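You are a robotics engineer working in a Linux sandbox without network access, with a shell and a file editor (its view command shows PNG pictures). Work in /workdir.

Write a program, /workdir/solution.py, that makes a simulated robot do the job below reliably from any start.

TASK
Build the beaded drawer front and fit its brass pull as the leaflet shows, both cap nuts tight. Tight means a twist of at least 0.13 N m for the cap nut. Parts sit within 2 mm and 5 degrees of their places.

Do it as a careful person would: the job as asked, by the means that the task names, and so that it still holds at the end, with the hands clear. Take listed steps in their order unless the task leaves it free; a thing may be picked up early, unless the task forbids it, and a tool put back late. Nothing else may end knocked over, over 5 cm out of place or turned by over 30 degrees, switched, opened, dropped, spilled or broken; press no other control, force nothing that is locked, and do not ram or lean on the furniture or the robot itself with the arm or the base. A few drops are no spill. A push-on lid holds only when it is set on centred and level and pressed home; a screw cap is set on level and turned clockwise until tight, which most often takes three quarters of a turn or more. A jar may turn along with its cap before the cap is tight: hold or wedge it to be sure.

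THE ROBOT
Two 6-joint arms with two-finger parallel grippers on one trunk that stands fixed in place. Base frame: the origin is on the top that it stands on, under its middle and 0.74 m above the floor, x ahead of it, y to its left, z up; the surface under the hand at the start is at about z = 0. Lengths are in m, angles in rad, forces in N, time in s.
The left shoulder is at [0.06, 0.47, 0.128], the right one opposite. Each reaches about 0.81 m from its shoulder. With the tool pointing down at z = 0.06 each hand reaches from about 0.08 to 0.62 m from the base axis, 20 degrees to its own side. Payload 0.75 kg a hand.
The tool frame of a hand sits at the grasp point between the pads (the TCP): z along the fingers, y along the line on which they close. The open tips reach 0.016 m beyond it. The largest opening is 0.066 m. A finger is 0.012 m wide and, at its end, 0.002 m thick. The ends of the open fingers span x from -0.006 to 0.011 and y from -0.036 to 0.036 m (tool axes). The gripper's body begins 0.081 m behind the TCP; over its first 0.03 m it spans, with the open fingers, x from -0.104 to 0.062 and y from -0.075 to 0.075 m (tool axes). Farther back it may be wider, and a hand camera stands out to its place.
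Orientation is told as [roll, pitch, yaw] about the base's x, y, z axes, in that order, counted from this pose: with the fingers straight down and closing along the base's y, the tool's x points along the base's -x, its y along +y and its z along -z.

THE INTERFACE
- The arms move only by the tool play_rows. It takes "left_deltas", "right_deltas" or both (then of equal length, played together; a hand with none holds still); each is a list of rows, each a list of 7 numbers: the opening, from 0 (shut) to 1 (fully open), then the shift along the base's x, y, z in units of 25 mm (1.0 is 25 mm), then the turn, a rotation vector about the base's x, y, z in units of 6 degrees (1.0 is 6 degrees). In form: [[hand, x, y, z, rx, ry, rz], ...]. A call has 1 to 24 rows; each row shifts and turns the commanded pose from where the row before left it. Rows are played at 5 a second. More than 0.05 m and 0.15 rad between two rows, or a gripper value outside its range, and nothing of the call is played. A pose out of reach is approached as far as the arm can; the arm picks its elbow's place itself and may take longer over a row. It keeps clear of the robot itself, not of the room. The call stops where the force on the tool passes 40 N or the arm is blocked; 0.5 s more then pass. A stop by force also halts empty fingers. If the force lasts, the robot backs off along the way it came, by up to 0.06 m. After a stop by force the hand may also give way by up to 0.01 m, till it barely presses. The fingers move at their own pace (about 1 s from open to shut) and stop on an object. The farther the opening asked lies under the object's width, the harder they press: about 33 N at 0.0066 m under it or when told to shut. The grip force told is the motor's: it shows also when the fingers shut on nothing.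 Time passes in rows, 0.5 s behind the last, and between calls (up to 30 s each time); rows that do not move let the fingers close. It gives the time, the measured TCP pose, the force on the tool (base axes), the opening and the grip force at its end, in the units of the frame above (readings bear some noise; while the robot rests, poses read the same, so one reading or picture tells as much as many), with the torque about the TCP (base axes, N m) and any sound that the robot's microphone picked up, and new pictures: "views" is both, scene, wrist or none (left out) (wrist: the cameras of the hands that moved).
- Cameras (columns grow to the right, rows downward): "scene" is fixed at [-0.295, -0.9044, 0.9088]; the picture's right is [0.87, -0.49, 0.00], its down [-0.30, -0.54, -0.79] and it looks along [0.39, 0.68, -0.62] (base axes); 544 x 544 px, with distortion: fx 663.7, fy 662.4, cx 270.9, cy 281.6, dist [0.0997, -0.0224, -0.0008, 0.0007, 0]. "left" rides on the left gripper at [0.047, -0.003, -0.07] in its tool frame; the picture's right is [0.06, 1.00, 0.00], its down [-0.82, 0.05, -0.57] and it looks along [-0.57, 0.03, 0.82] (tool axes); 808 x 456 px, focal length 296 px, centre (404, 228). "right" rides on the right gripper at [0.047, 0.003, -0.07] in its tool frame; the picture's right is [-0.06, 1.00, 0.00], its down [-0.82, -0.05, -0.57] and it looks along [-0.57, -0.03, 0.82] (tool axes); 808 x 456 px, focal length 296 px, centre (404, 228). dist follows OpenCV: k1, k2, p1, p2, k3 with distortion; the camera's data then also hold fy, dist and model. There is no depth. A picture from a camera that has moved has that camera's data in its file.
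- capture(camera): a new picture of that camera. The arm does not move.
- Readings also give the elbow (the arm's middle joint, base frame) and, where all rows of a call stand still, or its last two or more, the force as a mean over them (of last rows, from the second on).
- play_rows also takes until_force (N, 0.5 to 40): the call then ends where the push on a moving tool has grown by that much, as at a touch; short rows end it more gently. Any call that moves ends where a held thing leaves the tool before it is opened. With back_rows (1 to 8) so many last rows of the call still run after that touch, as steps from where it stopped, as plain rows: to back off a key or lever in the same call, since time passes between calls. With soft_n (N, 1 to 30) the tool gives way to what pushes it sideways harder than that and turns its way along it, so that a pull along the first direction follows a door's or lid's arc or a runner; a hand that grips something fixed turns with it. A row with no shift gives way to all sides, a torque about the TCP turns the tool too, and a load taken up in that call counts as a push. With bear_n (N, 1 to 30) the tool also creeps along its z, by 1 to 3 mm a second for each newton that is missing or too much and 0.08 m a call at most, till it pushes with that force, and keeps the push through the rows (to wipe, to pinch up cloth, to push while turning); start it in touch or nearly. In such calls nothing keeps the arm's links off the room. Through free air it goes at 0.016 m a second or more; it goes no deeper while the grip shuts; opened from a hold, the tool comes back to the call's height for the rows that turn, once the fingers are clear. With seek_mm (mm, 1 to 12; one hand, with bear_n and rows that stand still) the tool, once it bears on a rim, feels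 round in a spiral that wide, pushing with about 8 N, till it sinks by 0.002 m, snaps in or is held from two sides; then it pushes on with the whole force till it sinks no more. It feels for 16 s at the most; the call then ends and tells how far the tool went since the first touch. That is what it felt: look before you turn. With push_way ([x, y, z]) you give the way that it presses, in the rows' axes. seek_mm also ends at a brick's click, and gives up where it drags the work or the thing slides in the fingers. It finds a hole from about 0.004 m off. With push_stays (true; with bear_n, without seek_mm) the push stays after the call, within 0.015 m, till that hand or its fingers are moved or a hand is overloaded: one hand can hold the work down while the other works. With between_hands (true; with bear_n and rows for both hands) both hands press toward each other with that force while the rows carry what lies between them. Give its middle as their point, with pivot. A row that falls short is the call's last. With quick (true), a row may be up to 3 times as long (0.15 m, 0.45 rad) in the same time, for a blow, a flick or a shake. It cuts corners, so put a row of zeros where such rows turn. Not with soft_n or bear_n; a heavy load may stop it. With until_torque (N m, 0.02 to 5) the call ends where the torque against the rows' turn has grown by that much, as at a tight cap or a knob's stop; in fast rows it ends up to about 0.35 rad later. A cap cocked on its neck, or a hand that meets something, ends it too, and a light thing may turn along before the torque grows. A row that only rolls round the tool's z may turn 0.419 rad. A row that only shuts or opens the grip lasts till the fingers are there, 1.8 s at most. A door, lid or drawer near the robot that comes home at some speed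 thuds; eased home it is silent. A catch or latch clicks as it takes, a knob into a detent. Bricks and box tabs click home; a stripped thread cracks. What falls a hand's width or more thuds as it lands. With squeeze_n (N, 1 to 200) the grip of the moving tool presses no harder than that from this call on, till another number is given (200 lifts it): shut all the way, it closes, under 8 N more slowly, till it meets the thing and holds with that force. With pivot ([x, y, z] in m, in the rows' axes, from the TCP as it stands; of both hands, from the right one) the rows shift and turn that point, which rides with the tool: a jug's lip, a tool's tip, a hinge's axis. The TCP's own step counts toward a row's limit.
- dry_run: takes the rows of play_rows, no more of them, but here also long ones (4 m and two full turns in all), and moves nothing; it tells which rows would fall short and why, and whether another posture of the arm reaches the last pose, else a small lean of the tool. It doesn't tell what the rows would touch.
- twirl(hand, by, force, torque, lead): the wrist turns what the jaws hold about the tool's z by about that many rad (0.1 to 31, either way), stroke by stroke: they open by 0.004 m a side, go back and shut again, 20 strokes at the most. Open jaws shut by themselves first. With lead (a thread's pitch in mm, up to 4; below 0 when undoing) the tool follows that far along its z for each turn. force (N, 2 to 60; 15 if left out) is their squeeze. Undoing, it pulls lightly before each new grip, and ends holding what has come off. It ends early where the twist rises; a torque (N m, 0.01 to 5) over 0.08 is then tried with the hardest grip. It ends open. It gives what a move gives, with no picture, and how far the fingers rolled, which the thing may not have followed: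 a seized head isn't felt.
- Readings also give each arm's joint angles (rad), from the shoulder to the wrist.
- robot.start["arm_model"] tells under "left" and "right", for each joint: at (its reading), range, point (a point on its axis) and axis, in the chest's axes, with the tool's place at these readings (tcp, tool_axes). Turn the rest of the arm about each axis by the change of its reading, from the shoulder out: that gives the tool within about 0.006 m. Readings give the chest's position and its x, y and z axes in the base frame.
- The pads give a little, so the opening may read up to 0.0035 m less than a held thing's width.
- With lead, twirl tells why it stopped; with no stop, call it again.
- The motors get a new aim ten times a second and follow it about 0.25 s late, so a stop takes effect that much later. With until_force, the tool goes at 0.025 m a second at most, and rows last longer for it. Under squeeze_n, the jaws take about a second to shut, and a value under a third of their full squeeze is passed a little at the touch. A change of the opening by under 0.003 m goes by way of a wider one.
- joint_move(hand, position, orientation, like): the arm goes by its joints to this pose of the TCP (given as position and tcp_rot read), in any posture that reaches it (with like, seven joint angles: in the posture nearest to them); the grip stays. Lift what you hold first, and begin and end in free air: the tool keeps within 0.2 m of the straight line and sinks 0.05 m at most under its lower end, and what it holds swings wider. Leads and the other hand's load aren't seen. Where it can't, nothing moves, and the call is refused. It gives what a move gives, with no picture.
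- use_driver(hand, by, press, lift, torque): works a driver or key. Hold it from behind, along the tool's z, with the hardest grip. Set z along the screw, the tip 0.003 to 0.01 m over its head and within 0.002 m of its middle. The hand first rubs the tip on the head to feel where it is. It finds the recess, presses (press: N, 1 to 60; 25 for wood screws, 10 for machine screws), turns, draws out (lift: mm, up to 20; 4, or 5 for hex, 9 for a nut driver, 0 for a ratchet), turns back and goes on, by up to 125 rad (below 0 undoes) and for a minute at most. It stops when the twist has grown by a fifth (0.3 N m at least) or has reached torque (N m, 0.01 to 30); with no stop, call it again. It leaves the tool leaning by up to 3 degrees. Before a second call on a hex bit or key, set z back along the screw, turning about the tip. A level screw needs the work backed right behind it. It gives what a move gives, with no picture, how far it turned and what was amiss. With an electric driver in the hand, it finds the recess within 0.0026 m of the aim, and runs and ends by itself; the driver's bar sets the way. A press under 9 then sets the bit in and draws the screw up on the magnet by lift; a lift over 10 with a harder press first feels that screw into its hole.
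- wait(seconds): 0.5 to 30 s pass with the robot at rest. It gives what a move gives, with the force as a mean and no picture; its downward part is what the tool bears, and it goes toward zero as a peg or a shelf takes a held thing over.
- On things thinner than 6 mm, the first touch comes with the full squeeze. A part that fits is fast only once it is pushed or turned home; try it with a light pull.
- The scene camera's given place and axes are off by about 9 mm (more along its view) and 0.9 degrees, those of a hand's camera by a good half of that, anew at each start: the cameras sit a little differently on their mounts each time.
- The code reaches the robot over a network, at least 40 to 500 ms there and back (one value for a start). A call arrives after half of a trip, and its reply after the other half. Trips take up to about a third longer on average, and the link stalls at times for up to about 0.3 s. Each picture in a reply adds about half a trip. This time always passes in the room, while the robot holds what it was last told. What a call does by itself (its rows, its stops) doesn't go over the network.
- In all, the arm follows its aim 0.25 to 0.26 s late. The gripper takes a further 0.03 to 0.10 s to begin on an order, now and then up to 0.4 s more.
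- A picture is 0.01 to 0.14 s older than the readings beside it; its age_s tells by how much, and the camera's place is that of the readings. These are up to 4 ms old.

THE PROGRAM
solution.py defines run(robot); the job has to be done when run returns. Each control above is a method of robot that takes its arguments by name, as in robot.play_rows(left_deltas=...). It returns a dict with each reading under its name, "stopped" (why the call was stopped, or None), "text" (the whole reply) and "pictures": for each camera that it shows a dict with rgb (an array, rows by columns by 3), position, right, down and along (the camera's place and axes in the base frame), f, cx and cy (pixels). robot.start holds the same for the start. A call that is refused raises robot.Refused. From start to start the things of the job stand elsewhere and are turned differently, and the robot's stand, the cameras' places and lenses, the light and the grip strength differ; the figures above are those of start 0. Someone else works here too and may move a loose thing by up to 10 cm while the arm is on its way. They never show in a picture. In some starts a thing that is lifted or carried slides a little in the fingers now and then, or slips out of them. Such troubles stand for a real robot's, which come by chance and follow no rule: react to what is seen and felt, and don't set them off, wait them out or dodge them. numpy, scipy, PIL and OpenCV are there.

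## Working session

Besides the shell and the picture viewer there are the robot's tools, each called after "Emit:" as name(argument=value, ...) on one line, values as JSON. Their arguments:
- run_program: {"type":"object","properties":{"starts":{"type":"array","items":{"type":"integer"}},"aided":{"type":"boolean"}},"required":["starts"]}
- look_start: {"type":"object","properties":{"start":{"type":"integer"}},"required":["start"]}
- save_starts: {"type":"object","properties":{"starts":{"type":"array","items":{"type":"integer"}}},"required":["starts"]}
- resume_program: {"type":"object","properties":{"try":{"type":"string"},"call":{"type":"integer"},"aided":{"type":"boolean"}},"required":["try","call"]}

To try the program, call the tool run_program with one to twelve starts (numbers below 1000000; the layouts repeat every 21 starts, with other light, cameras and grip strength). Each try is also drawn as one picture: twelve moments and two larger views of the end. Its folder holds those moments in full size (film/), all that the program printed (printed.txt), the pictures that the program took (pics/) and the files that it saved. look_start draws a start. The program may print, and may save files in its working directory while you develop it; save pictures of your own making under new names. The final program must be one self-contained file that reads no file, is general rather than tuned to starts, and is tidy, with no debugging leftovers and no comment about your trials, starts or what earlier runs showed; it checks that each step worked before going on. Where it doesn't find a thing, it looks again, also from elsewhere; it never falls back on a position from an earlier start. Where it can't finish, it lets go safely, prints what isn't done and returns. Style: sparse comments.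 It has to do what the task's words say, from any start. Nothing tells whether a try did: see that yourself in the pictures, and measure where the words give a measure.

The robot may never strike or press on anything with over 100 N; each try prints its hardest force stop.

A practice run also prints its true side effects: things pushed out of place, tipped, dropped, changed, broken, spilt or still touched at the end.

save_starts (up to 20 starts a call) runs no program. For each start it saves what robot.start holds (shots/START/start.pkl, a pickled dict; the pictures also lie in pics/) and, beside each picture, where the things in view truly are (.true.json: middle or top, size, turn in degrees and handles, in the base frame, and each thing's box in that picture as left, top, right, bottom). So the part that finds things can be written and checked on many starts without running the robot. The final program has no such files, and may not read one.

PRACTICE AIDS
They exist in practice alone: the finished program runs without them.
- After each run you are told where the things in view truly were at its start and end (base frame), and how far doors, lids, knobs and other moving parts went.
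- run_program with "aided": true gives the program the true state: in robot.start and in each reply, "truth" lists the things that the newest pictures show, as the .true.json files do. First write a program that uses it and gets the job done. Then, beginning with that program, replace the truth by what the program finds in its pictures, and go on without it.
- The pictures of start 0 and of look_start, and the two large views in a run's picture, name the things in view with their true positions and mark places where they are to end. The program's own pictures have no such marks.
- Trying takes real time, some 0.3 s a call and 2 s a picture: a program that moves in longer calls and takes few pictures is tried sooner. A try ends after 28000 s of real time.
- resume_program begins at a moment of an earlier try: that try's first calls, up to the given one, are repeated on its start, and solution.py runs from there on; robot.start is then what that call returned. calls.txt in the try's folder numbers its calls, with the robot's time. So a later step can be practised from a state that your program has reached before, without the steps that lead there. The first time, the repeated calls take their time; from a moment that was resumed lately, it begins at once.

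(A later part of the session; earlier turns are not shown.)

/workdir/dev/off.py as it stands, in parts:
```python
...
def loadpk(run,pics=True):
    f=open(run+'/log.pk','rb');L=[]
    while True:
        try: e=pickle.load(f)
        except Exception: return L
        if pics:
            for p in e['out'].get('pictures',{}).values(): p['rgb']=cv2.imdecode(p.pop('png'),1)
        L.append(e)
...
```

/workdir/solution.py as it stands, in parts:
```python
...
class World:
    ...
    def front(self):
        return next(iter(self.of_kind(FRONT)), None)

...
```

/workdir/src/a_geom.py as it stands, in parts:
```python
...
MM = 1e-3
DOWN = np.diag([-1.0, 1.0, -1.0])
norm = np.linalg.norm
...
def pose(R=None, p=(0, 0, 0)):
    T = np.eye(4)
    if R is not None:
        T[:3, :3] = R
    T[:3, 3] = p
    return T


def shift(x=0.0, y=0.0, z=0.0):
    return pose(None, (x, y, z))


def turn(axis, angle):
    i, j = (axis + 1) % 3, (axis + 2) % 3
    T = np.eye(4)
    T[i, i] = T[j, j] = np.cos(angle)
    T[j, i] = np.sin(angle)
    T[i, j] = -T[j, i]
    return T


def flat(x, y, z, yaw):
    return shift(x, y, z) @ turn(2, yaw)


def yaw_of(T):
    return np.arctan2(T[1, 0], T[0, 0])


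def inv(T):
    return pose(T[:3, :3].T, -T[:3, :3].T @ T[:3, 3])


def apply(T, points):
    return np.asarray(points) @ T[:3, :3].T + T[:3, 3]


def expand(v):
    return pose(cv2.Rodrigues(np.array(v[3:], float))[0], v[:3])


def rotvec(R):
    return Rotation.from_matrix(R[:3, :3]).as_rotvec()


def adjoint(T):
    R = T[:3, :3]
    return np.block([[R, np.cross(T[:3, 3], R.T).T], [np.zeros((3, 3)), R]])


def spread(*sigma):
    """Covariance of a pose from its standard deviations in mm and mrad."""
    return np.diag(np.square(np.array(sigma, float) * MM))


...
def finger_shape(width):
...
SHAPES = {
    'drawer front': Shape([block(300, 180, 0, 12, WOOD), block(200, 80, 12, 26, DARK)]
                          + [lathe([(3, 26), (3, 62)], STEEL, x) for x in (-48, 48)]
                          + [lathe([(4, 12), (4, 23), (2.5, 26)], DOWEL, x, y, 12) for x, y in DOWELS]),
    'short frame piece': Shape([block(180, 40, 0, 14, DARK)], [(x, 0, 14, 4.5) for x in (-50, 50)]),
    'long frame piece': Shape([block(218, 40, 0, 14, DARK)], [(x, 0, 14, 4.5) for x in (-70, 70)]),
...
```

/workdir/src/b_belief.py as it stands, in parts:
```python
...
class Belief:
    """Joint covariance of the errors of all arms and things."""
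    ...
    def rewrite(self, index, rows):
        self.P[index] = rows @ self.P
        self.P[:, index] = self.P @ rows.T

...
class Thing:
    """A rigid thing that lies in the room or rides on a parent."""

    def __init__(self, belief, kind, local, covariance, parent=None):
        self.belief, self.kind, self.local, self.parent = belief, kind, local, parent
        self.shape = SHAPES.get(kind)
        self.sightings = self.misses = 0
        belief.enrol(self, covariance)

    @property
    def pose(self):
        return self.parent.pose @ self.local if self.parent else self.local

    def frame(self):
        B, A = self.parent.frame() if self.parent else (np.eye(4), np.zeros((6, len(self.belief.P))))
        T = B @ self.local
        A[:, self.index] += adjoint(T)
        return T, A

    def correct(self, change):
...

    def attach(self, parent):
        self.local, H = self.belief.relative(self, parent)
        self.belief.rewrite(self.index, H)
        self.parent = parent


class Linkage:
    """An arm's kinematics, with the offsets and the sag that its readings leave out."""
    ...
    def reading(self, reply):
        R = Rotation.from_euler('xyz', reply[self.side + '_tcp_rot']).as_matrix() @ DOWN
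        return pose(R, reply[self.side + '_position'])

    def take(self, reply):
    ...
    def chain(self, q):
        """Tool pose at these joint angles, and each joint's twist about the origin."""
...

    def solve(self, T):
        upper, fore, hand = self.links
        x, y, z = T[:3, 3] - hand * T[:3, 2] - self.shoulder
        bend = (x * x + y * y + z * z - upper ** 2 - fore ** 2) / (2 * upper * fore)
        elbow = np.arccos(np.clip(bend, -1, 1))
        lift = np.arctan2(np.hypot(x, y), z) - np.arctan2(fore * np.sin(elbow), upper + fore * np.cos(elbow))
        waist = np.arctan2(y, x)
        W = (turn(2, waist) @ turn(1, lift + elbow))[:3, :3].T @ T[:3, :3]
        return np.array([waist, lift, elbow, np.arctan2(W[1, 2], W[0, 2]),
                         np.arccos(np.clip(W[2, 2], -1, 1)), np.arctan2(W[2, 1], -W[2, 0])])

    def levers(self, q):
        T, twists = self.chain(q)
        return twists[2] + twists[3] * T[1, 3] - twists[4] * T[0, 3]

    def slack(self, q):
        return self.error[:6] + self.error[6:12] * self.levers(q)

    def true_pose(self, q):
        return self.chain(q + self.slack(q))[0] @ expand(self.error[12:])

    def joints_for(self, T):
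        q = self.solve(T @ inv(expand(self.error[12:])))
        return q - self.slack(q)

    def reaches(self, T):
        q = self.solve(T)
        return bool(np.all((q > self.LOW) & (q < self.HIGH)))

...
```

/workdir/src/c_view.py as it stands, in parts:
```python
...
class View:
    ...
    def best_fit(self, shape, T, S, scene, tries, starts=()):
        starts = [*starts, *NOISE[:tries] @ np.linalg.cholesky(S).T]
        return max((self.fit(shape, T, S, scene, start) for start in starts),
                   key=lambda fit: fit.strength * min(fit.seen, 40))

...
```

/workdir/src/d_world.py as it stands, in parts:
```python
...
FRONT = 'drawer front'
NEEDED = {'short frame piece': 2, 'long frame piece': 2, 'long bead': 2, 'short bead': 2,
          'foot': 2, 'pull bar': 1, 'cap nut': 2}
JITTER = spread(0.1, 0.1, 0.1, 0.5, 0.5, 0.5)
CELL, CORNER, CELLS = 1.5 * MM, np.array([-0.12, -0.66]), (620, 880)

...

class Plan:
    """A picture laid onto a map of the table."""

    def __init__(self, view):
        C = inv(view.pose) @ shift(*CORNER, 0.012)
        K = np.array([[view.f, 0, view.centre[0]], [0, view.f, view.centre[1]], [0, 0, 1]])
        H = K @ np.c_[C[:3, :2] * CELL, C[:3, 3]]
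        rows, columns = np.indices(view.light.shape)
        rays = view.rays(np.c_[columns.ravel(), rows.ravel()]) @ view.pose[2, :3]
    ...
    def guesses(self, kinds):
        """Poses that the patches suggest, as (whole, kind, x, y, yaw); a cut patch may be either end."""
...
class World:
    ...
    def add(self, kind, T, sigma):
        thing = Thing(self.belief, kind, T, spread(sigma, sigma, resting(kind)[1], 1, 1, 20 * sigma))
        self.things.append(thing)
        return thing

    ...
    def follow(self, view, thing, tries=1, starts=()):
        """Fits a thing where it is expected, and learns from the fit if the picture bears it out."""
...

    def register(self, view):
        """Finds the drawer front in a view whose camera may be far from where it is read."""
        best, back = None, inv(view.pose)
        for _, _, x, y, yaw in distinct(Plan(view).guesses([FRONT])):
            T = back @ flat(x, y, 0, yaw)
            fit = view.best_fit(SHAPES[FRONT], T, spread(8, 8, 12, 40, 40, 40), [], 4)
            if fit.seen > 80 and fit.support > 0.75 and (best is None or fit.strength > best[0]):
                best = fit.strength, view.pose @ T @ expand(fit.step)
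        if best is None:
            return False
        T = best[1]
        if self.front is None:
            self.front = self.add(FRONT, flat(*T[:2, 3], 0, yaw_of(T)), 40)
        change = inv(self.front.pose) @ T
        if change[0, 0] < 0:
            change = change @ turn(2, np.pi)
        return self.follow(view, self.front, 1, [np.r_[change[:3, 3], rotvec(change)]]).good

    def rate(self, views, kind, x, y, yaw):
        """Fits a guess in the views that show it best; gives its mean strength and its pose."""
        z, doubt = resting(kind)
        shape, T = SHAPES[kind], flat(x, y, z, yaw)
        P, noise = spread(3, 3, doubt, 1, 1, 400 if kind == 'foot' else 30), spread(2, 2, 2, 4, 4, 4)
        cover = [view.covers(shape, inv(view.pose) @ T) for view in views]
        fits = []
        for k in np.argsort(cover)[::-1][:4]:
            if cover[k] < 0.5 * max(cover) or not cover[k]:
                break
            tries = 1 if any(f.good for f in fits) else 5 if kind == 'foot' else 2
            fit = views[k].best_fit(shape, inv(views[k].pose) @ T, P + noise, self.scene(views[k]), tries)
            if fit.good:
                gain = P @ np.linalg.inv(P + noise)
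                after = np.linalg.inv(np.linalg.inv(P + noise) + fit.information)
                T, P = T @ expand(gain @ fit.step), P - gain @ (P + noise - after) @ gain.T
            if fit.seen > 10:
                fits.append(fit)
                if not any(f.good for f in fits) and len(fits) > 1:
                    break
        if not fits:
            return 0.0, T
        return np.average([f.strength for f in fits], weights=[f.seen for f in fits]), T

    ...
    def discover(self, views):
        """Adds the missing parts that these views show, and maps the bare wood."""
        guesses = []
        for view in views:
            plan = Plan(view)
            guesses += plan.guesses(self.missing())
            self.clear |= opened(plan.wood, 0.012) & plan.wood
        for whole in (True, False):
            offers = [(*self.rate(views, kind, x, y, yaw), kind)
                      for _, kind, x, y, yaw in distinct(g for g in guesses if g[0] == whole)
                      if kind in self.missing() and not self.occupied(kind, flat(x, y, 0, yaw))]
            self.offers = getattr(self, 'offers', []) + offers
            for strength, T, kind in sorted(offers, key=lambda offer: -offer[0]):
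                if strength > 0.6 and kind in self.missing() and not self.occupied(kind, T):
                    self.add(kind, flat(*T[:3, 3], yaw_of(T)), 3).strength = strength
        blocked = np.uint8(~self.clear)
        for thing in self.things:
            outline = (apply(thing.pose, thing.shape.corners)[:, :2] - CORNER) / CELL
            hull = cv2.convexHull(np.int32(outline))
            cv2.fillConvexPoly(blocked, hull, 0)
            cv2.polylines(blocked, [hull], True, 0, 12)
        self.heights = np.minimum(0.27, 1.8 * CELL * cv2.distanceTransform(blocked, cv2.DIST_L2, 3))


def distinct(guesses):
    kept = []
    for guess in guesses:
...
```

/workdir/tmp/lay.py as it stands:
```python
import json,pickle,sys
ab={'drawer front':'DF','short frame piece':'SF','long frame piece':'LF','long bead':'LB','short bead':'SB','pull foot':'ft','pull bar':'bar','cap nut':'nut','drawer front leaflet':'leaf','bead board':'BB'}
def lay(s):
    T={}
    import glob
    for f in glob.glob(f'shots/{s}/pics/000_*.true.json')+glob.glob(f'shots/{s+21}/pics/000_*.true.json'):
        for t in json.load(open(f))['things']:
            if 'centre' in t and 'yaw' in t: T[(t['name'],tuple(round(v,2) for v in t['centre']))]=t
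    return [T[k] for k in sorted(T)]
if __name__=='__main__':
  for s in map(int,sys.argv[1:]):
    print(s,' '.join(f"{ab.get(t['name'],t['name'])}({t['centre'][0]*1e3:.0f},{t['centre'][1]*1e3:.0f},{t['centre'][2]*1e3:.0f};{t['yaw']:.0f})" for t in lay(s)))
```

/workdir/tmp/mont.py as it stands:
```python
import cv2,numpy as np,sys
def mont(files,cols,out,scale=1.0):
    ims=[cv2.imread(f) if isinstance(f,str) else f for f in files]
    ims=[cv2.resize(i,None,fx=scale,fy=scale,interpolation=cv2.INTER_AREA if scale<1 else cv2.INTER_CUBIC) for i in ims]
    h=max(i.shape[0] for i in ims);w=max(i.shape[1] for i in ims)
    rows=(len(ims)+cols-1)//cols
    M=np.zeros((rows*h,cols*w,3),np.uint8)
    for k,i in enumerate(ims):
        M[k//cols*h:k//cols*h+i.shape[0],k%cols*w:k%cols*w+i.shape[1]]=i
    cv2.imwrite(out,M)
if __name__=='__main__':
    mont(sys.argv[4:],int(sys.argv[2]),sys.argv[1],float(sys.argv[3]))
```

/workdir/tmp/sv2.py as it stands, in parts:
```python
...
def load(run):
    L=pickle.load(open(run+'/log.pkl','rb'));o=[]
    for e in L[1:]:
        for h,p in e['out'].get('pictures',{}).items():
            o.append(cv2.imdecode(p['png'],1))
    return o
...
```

View /workdir/start0/pics/000_scene.png

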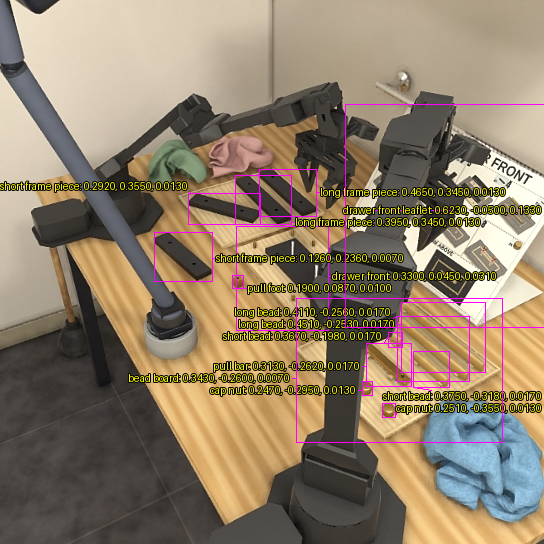

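View /workdir/tmp/a.png

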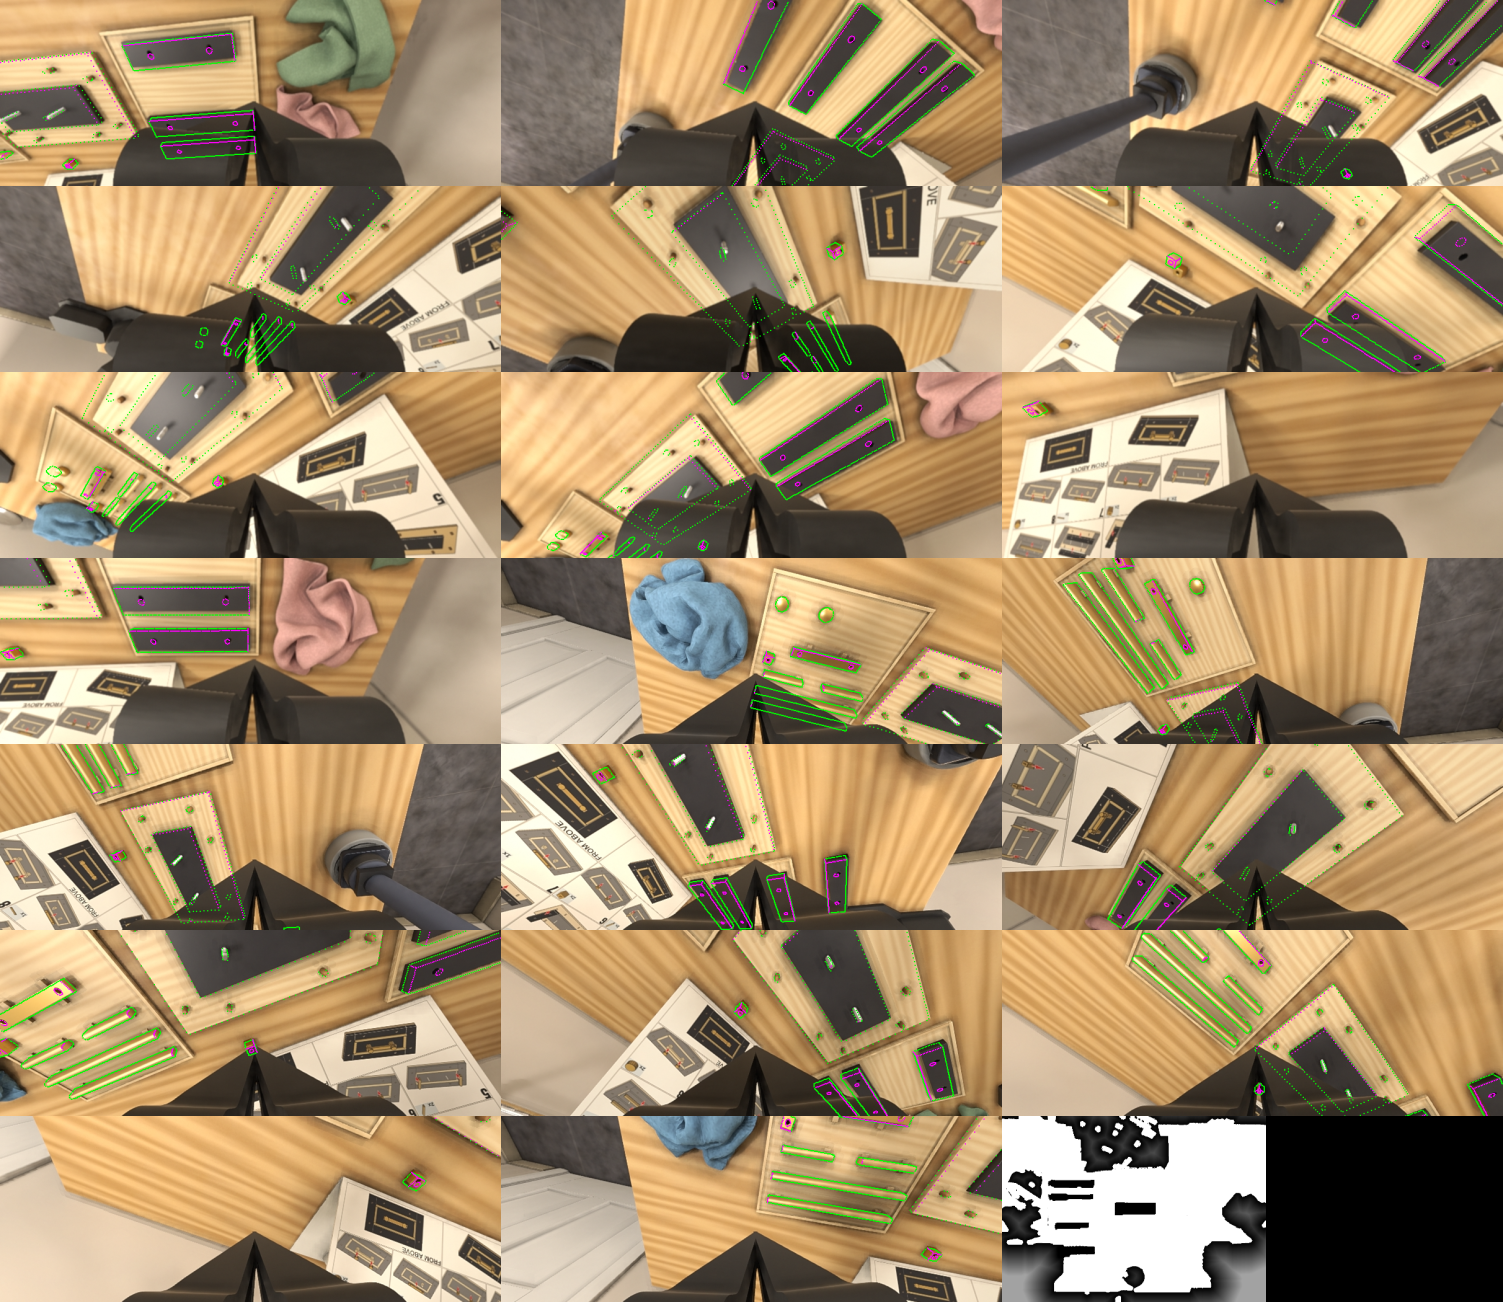

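```bash
cd /workdir && df -h . | tail -1; du -sh runs; ls runs/008_start1 runs/008_start1/pics | head -20; head -5 runs/008_start1/calls.txt | cut -c1-200; python - <<'E'
exec(open('/workdir/dev/off.py').read())
L=loadpk('runs/008_start1',False)
a=Linkage(Belief(),'left',{**L[0]['out'],'pictures':loadpk('runs/007_start1')[0]['out']['pictures']})
print(a.links*1e3,a.shoulder*1e3, L[5]['out'].keys()); print(L[5]['out']['text'][:600])
E
```

```text
/dev/vda        252G  2.2G   79G   3% /
712M	runs
runs/008_start1:
calls.txt
film
film.png
log.pk
pics
printed.txt
solution.py

runs/008_start1/pics:
000_left.json
000_left.png
000_right.json
000_right.png
000_scene.json
000_scene.png
1 1.8 s joint_move
2 2.7 s play_rows
3 3.7 s play_rows
4 4.7 s play_rows
5 5.7 s play_rows
[305.9 300.  199.7] [ 60.1 470.  127.9] dict_keys(['stopped', 'text', 't', 'left_position', 'left_tcp_rot', 'left_ft_force', 'left_mean force', 'left_ft_torque', 'left_grip_width', 'left_grasp_force', 'left_joint angles', 'left_elbow', 'right_position', 'right_tcp_rot', 'right_ft_force', 'right_mean force', 'right_ft_torque', 'right_grip_width', 'right_grasp_force', 'right_joint angles', 'right_elbow', "left joints allow a turn about the tool's z of", 'chest position', 'chest axes', 'pictures'])
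t: 5.7
left_position: [0.3617, 0.1494, 0.1251]
left_tcp_rot: [0.0, -0.011, -0.796]
left_ft_force: [-0.2, 0.6, 2.9]
left_mean force: [0.44, 0.52, 2.95]
left_ft_torque: [0.03, 0.15, -0.07]
left_grip_width: 0.066
left_grasp_force: 0.0
left_joint angles: [0.815, 0.305, 0.0, 1.506, 0.0, 1.319, 0.019]
left_elbow: [0.1591, 0.3609, 0.3951]
right_position: [0.2793, -0.4322, 0.298]
right_tcp_rot: [-0.004, 0.016, 0.0]
right_ft_force: [1.1, 1.2, 0.8]
right_mean force: [1.0, 1.23, 0.68]
right_ft_torque: [-0.04, 0.03, -0.07]
right_grip_width: 0.0659
right_grasp_force: 0.1
right_joint angles: [0.169, -0.412,
```

```bash
cd /workdir && python - <<'E'
import re
s=open('src/b_belief.py').read()
a=s.index('    def solve(self, T):'); b=s.index('    def levers')
s=s[:a]+'''    def solve(self, T):
        """Joint angles for a tool pose, or for a stack of them."""
        upper, fore, hand = self.links
        x, y, z = np.moveaxis(T[..., :3, 3] - hand * T[..., :3, 2] - self.shoulder, -1, 0)
        bend = (x * x + y * y + z * z - upper ** 2 - fore ** 2) / (2 * upper * fore)
        elbow = np.arccos(np.clip(bend, -1, 1))
        lift = np.arctan2(np.hypot(x, y), z) - np.arctan2(fore * np.sin(elbow), upper + fore * np.cos(elbow))
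        waist = np.arctan2(y, x)
        W = np.swapaxes(turn(2, waist) @ turn(1, lift + elbow), -1, -2) @ T
        return np.stack([waist, lift, elbow, np.arctan2(W[..., 1, 2], W[..., 0, 2]),
                         np.arccos(np.clip(W[..., 2, 2], -1, 1)), np.arctan2(W[..., 2, 1], -W[..., 2, 0])], -1)

'''+s[b:]
a=s.index('    def reaches'); b=s.index('    @property\n    def pose(self):\n        return self.true_pose')
s=s[:a]+'''    def leeway(self, T):
        """How far the joint nearest to its limit is from it."""
        q = self.solve(T) - self.slack(self.q)
        return np.minimum(q - self.LOW, self.HIGH - q).min(-1)

'''+s[b:]
s=s.replace("        self.sightings = self.misses = 0\n","")
s=s.replace('''    def attach(self, parent):''','''    def relabel(self, symmetry):
        self.belief.rewrite(self.index, adjoint(inv(symmetry)) @ np.eye(len(self.belief.P))[self.index])
        self.local = self.local @ symmetry

    def attach(self, parent):''')
open('src/b_belief.py','w').write(s)
s=open('src/a_geom.py').read()
a=s.index('def turn('); b=s.index('def flat(')
s=s[:a]+'''def turn(axis, angle):
    i, j = (axis + 1) % 3, (axis + 2) % 3
    T = np.zeros((*np.shape(angle), 4, 4))
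    T[..., axis, axis] = T[..., 3, 3] = 1
    T[..., i, i] = T[..., j, j] = np.cos(angle)
    T[..., j, i] = np.sin(angle)
    T[..., i, j] = -T[..., j, i]
    return T


'''+s[b:]
s=s.replace('''    return np.asarray(points) @ T[:3, :3].T + T[:3, 3]
''','''    if T.ndim > 2:
        return points @ np.swapaxes(T[..., :3, :3], -1, -2) + T[..., None, :3, 3]
    return np.asarray(points) @ T[:3, :3].T + T[:3, 3]
''')
s=s.replace('''def adjoint(T):''','''def offset(T):
    return np.r_[T[:3, 3], rotvec(T)]


def adjoint(T):''')
s=s.replace("DOWN = np.diag([-1.0, 1.0, -1.0])","DOWN = np.diag([-1.0, 1.0, -1.0, 1.0])")
open('src/a_geom.py','w').write(s)
s=open('src/b_belief.py').read()
s=s.replace('''        R = Rotation.from_euler('xyz', reply[self.side + '_tcp_rot']).as_matrix() @ DOWN
        return pose(R, reply[self.side + '_position'])''','''        R = Rotation.from_euler('xyz', reply[self.side + '_tcp_rot']).as_matrix()
        return pose(R, reply[self.side + '_position']) @ DOWN''')
open('src/b_belief.py','w').write(s)
E
cat > src/e_arm.py <<'E'


# ---------------------------------------------------------------- moving the arms

OPENING = 0.066


class Trouble(Exception):
    """A step did not go as planned."""


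class Arm(Linkage):
    """Commands an arm joint by joint, ahead of each joint by its droop and its friction."""

    DROOP = np.array([0, 0.032, 0.038, 0, 0.03, 0])
    FRICTION = np.array([5.5, 11, 8, 0, 0, 5]) * MM
    FINE = [1, 3, 4]

    def __init__(self, belief, side, robot):
        super().__init__(belief, side, robot.start)
        self.robot, self.grip, self.aim = robot, 1.0, self.q
        self.bias = np.zeros(6)

    def lead(self, q, way):
        return q + self.DROOP * self.levers(q) + self.bias + way * self.FRICTION

    def learn(self, way, gain):
        behind = self.aim - self.lead(self.q, way)
        self.bias += np.where(self.FRICTION > 0, gain * (abs(way) > 0.9), 0.3) * np.clip(behind, -8 * MM, 8 * MM)

    def call(self, name, **arguments):
        self.reply = getattr(self.robot, name)(**arguments)
        self.take(self.reply)
        return self.reply

    def jump(self, T):
        """Goes by the joints through free air; afterwards the commanded pose is known exactly."""
        self.aim = self.lead(self.joints_for(T), 0)
        T = self.chain(self.aim)[0]
        angles = Rotation.from_matrix((T @ DOWN)[:3, :3]).as_euler('xyz')
        self.call('joint_move', hand=self.side, position=T[:3, 3].tolist(), orientation=angles.tolist())

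    def play(self, aims, picture=False, **options):
        poses = [self.chain(q)[0] for q in (self.aim, *aims)]
        rows = [[self.grip, *((B - A)[:3, 3] / 0.025), *(rotvec(B @ inv(A)) / np.radians(6))]
                for A, B in zip(poses, poses[1:])]
        for first in range(0, len(rows), 24):
            views = 'wrist' if picture and first + 24 >= len(rows) else 'none'
            batch = {self.side + '_deltas': np.array(rows[first:first + 24]).tolist()}
            self.call('play_rows', views=views, **batch, **options)
            if self.reply['stopped']:
                self.aim = self.lead(self.q, 0)
                raise Trouble(self.reply['stopped'])
        self.aim = aims[-1]

    def route(self, goals, pace):
        """Joint angles along straight lines of the tool, eased at each goal."""
        path = [self.q]
        for goal in goals:
            q0, q1 = path[-1], self.joints_for(goal)
            a, b = self.chain(q0)[0][:3, 3], self.chain(q1)[0][:3, 3]
            turning = max(abs(q1 - q0)[[0, 5]].sum(), abs(q1 - q0)[3:].max())
            count = int(np.ceil(1.3 * max(norm(b - a) / pace, turning / 0.09, 1)))
            shares = np.arange(1, count + 1) / count
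            shares -= 0.3 * np.sin(2 * np.pi * shares) / (2 * np.pi)
            line = [pose(self.chain(q0 + f * (q1 - q0))[0][:3, :3], a + f * (b - a)) for f in shares]
            path += list(np.clip(self.solve(np.array(line)), self.LOW, self.HIGH))
        return np.array(path)

    def glide(self, *goals, pace=0.025, picture=False, free=True):
        path = self.route(goals, pace)
        ways = np.clip(np.diff(path, axis=0) / (0.2 * MM), -1, 1)
        aims = [self.lead(q, way) for q, way in zip(path[1:], ways)]
        self.play(aims + aims[-1:] * picture, picture)
        if free:
            self.learn(ways[-1] * (abs(path[-1] - path[-3]) > 2 * MM), 0.3 if pace > 0.01 else 0.5)

    def settle(self, goal, within=2.5, rounds=4):
        """Closes in on a pose till no joint with friction is more than so many mrad off."""
        for _ in range(rounds):
            change = self.joints_for(goal) - self.q
            off = (abs(change) > within * MM * np.array([1, 1.5, 1.5, 1, 1, 1])) & (self.FRICTION > 0)
            if not off.any():
                return
            change *= off | (self.FRICTION == 0)
            count = 2 + int(abs(change).max() / 0.02)
            self.play([self.lead(self.q + change * (k + 1) / count, np.sign(change)) for k in range(count)])
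            self.learn(np.sign(change), 0.6)

    def creep(self, point, goals, picture=False, **options):
        """Takes a point that rides on the tool through nearby goals, by shoulder and wrist alone."""
        twists = self.chain(self.q)[1][:, self.FINE]
        changes = np.zeros((len(goals), 6))
        changes[:, self.FINE] = np.linalg.solve(twists[:3] + np.cross(twists[3:].T, point).T, (goals - point).T).T
        self.play([self.lead(self.q + c, np.clip(c / MM, -1, 1)) for c in changes], picture, **options)

    def set_grip(self, width, picture=False):
        self.grip = float(np.clip(width / OPENING, 0, 1))
        self.play([self.lead(self.q, 0)] * 2, picture)

    def facing(self, azimuth, radius, height, tilt=0, roll=0):
        """A tool pose round the shoulder, its angles in degrees and mirrored for the right arm."""
        side = np.sign(self.shoulder[1])
        return (flat(*self.shoulder[:2], height, side * np.radians(azimuth)) @ shift(x=radius)
                @ turn(1, -np.radians(tilt)) @ DOWN @ turn(2, side * np.radians(roll)))

    def within_reach(self, T):
        """The pose, drawn toward the shoulder as far as it has to be."""
        inward = (self.shoulder - T[:3, 3] + self.links[2] * T[:3, 2])[:2]
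        tries = np.array([shift(*d * inward / norm(inward)) @ T for d in np.arange(0, 0.2, 0.002)])
        return tries[np.argmax(self.solve(tries)[:, 2] - self.slack(self.q)[2] > self.LOW[2] + 0.04)]
E
cat > src/f_plan.py <<'E'


# ---------------------------------------------------------------- choosing grasps and ways

FINGERTIPS = shift(2.6 * MM, 0, 16 * MM)
CARRY = 0.09
# how far under the top the fingertips grip, and the gap that they leave at each side on the way there
GRIPS = {'short frame piece': (9.5, 7), 'long frame piece': (9.5, 7), 'long bead': (11, 7), 'short bead': (11, 7),
         'foot': (12, 8), 'pull bar': (6.5, 8), 'cap nut': (8.5, 8)}


def symmetries(kind):
    count = {'foot': 4, 'cap nut': 12}.get(kind, 2)
    return turn(2, np.arange(count) * 2 * np.pi / count)


def opening_for(kind):
    return SHAPES[kind].size[1] + 2 * GRIPS[kind][1] * MM


def grasps(kind):
    """Tool poses in a part's frame, and what each costs."""
    length, _, height = SHAPES[kind].size
    centre = shift(z=FINGERTIPS[2, 3]) if kind == 'cap nut' else FINGERTIPS
    options = [(x * length, np.radians(tilt)) for x in ((0, -0.15, 0.15) if length > 0.05 else (0,))
               for tilt in (0, -10, 10, -20, 20, -30, 30)]
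    poses = [shift(x, 0, height - GRIPS[kind][0] * MM + 3 * MM * abs(np.sin(tilt)))
             @ turn(1, tilt) @ DOWN @ inv(centre) for x, tilt in options]
    return np.array(poses), np.array([80 * abs(x) + 4 * tilt ** 2 for x, tilt in options])


def hand_points(opening):
    """Points on the hand, and the room that each should have under it."""
    wedge = finger_shape(opening).solids[0].points
    tips = np.vstack([wedge[:4] + f * (wedge[4:] - wedge[:4]) for f in (0, 0.05, 0.12, 0.25, 0.5, 1)])
    body = np.array(list(itertools.product((-104, -50, 10, 62), (-75, -25, 25, 75), (-81,)))) * MM
    points = np.vstack([tips, tips * (1, -1, 1), body])
    return points, 0.15 * (FINGERTIPS[2, 3] - points[:, 2])


class Terrain:
    """Heights over the table of all that is not held."""

    def __init__(self, world, without=None):
        self.tops = np.zeros(CELLS[::-1], np.float32)
        solids = [apply(thing.pose, solid.points) for thing in world.things
                  if thing is not without for solid in thing.shape.solids]
        for points in sorted(solids, key=lambda p: p[:, 2].max()):
            cv2.fillConvexPoly(self.tops, footprint(points), points[:, 2].max())
        self.tops = np.maximum(self.tops, world.heights)

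    def under(self, points):
        i, j = np.moveaxis(np.rint((points[..., :2] - CORNER) / CELL).astype(int), -1, 0)
        return self.tops[np.clip(j, 0, CELLS[1] - 1), np.clip(i, 0, CELLS[0] - 1)]

    def intrusion(self, points, room):
        return np.maximum(0, (self.under(points) + room - points[..., 2]).max(-1))

    def effort(self, arm, tools, kind, rise=0.022):
        """Cost of working at each of these tool poses; infinite out of reach."""
        leeway = np.minimum(arm.leeway(tools), arm.leeway(shift(z=rise) @ tools))
        cost, ok = np.full(leeway.shape, np.inf), leeway > 0
        points, room = hand_points(opening_for(kind))
        depth = self.intrusion(apply(tools[ok], points), room)
        cost[ok] = 6 * np.exp(-leeway[ok] / 0.13) + 2 * np.sqrt(depth / MM)
        return cost

    def spots(self, world, kind):
        """Level places between the arms where a part can be set down, and what each costs."""
        front, (length, width, _) = world.front.pose, SHAPES[kind].size
        grid = np.array([front @ shift(x, y) for x in np.arange(-0.4, 0.4, 0.01) for y in np.arange(-0.4, 0.4, 0.01)])
        grid = grid[(abs(grid[:, 1, 3]) < 0.2) & (abs(grid[:, 0, 3] - 0.3) < 0.2)]
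        spots = (grid[:, None] @ turn(2, np.radians(np.arange(0, 180, 15)))).reshape(-1, 4, 4)
        along = np.linspace(-0.5, 0.5, 3 + int(length / 0.008)) * (length + 0.016)
        across = np.linspace(-0.5, 0.5, 3 + int(width / 0.008)) * (width + 0.016)
        heights = self.under(apply(spots, np.array(list(itertools.product(along, across, (0,))))))
        spots[:, 2, 3] = heights.max(1)
        level = (heights > spots[:, 2:3, 3] - 2 * MM).mean(1)
        known = (spots[:, 2, 3] < 2 * MM) | (abs(spots[:, 2, 3] - 0.026) < 2 * MM)
        keep = np.flatnonzero((level > 0.85) & known)
        cost = 10 * (1 - level) + 2 * (spots[:, 2, 3] < 0.02)
        keep = np.random.default_rng(0).permutation(keep)
        keep = keep[np.argsort(cost[keep].round(1), kind='stable')[:2500 // len(symmetries(kind)) * 2]]
        return spots[keep], cost[keep]

    def way(self, arm, goal, load):
        """Poses to pass on the way to a goal so that the hand and its load stay clear."""
        points, room = hand_points(OPENING)
        if load:
            outline = np.linspace(load.shape.corners[:4], load.shape.corners[4:], 9).reshape(-1, 3)
            points, room = np.vstack([points, apply(load.local, outline)]), np.r_[room, np.zeros(len(outline))]
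        middle = arm.true_pose((arm.q + arm.joints_for(goal)) / 2)
        inward = (arm.shoulder - middle[:3, 3])[:2]
        options = [(0, [goal])] + [(0.02 * (pull + rise), [shift(*pull * inward / norm(inward), rise) @ middle, goal])
                                   for pull, rise in ((0.07, 0.03), (0.14, 0.03), (0.1, 0.09))]

        def cost(option):
            tools = np.array([arm.true_pose(q) for q in arm.route(option[1], 0.04)])
            return option[0] + self.intrusion(apply(tools, points), room + 0.012).max()
        return min(options, key=cost)[1]


class Planner:
    """Finds the cheapest way to bring a part to its place, directly or by way of a spot on which it rests."""

    RELAY = 4

    def __init__(self, world, arms, part, target):
        self.world, self.arms, self.part, self.target = world, arms, part, target
        self.terrain = Terrain(world, part)
        self.grasps, self.costs = grasps(part.kind)
        self.turns = symmetries(part.kind)

    def efforts(self, arm, poses, grasps):
        """Costs by pose, symmetry and grasp."""
        return self.terrain.effort(arm, (poses[:, None] @ self.turns)[:, :, None] @ grasps, self.part.kind)

    def finish(self, arm, grasps):
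        cost = self.efforts(arm, self.target[None], grasps)[0]
        if self.part.kind == 'cap nut':
            cost[:, grasps[:, 2, 2] > -0.995] = np.inf
        return cost

    def onward(self):
        """Spots, and the cost of finishing from each."""
        spots, cost = self.terrain.spots(self.world, self.part.kind)
        best = np.full(len(spots), np.inf)
        for arm in self.arms:
            rest = self.finish(arm, self.grasps).min(0) + self.costs
            ok = np.isfinite(rest)
            if ok.any():
                best = np.minimum(best, (self.efforts(arm, spots, self.grasps[ok]).min(1) + rest[ok]).min(1))
        ok = np.isfinite(best)
        return spots[ok], (best + cost + self.RELAY)[ok]

    def pick(self):
        """The cheapest first step: its cost, the arm, the part's symmetry and the grasp."""
        starts = np.array([self.efforts(arm, self.part.pose[None], self.grasps)[0] + self.costs for arm in self.arms])
        rests = np.array([self.finish(arm, self.grasps).min(0) for arm in self.arms])
        if (starts + rests[:, None]).min() > self.RELAY + 2:
            spots, onward = self.onward()
            for k, arm in enumerate(self.arms):
                ok = np.isfinite(starts[k]).any(0)
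                if ok.any() and len(spots):
                    relay = (self.efforts(arm, spots, self.grasps[ok]).min(1) + onward[:, None]).min(0)
                    rests[k, ok] = np.minimum(rests[k, ok], relay)
        total = starts + rests[:, None]
        k, s, g = np.unravel_index(total.argmin(), total.shape)
        return total.min(), self.arms[k], self.turns[s], self.grasps[g]

    def put(self, arm):
        """Where the held part goes next: the pose, and whether that is its place."""
        grasp = inv(self.part.local)[None]
        direct = self.finish(arm, grasp)[:, 0]
        if direct.min() > self.RELAY + 2:
            spots, onward = self.onward()
            total = self.efforts(arm, spots, grasp)[..., 0] + onward[:, None]
            if len(spots) and total.min() < direct.min():
                k, s = np.unravel_index(total.argmin(), total.shape)
                return spots[k] @ self.turns[s], False
            if np.isinf(direct.min()):
                raise Trouble('no place within reach')
        return self.target @ self.turns[direct.argmin()], True
E
python - <<'E'
s=open('/workdir/src/d_world.py').read()
s=s.replace('''            outline = (apply(thing.pose, thing.shape.corners)[:, :2] - CORNER) / CELL
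            hull = cv2.convexHull(np.int32(outline))
''','''            hull = footprint(apply(thing.pose, thing.shape.corners))
''')
s=s.replace('''class Plan:''','''def footprint(points):
    return cv2.convexHull(np.int32(np.round((points[:, :2] - CORNER) / CELL)))


class Plan:''')
s=s.replace('''cv2.DIST_L2, 3))


def distinct''','''cv2.DIST_L2, 3))
        cv2.circle(self.heights, np.int32(-CORNER / CELL).tolist(), int(TRUNK / CELL), 0.5, -1)


def distinct''')
s=s.replace("CELL, CORNER","TRUNK = 0.04\nCELL, CORNER",1)
a=s.index('    def register(self, view):'); b=s.index('    def rate(')
s=s[:a]+'''    def sighting(self, view):
        """The drawer front in a view whose camera may be far from where it is read: score and pose in the view."""
        best, back = (0, None), inv(view.pose)
        shape = self.front.shape if self.front else SHAPES[FRONT]
        for _, _, x, y, yaw in distinct(Plan(view).guesses([FRONT])):
            T = back @ flat(x, y, 0, yaw)
            fit = view.best_fit(shape, T, spread(8, 8, 12, 40, 40, 40), [], 4)
            if fit.seen > 80 and fit.support > 0.7 and fit.seen * fit.strength ** 4 > best[0]:
                best = fit.seen * fit.strength ** 4, T @ expand(fit.step)
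        return best

    def register(self, view, T):
        """Ties the drawer front to where a view shows it."""
        T = view.pose @ T
        if self.front is None:
            self.front = self.add(FRONT, flat(*T[:2, 3], 0, yaw_of(T)), 40)
        change = inv(self.front.pose) @ T
        if change[0, 0] < 0:
            change = change @ turn(2, np.pi)
        return self.follow(view, self.front, 1, [offset(change)]).good

'''+s[b:]
open('/workdir/src/d_world.py','w').write(s)
E
```

```text
(no output)
```

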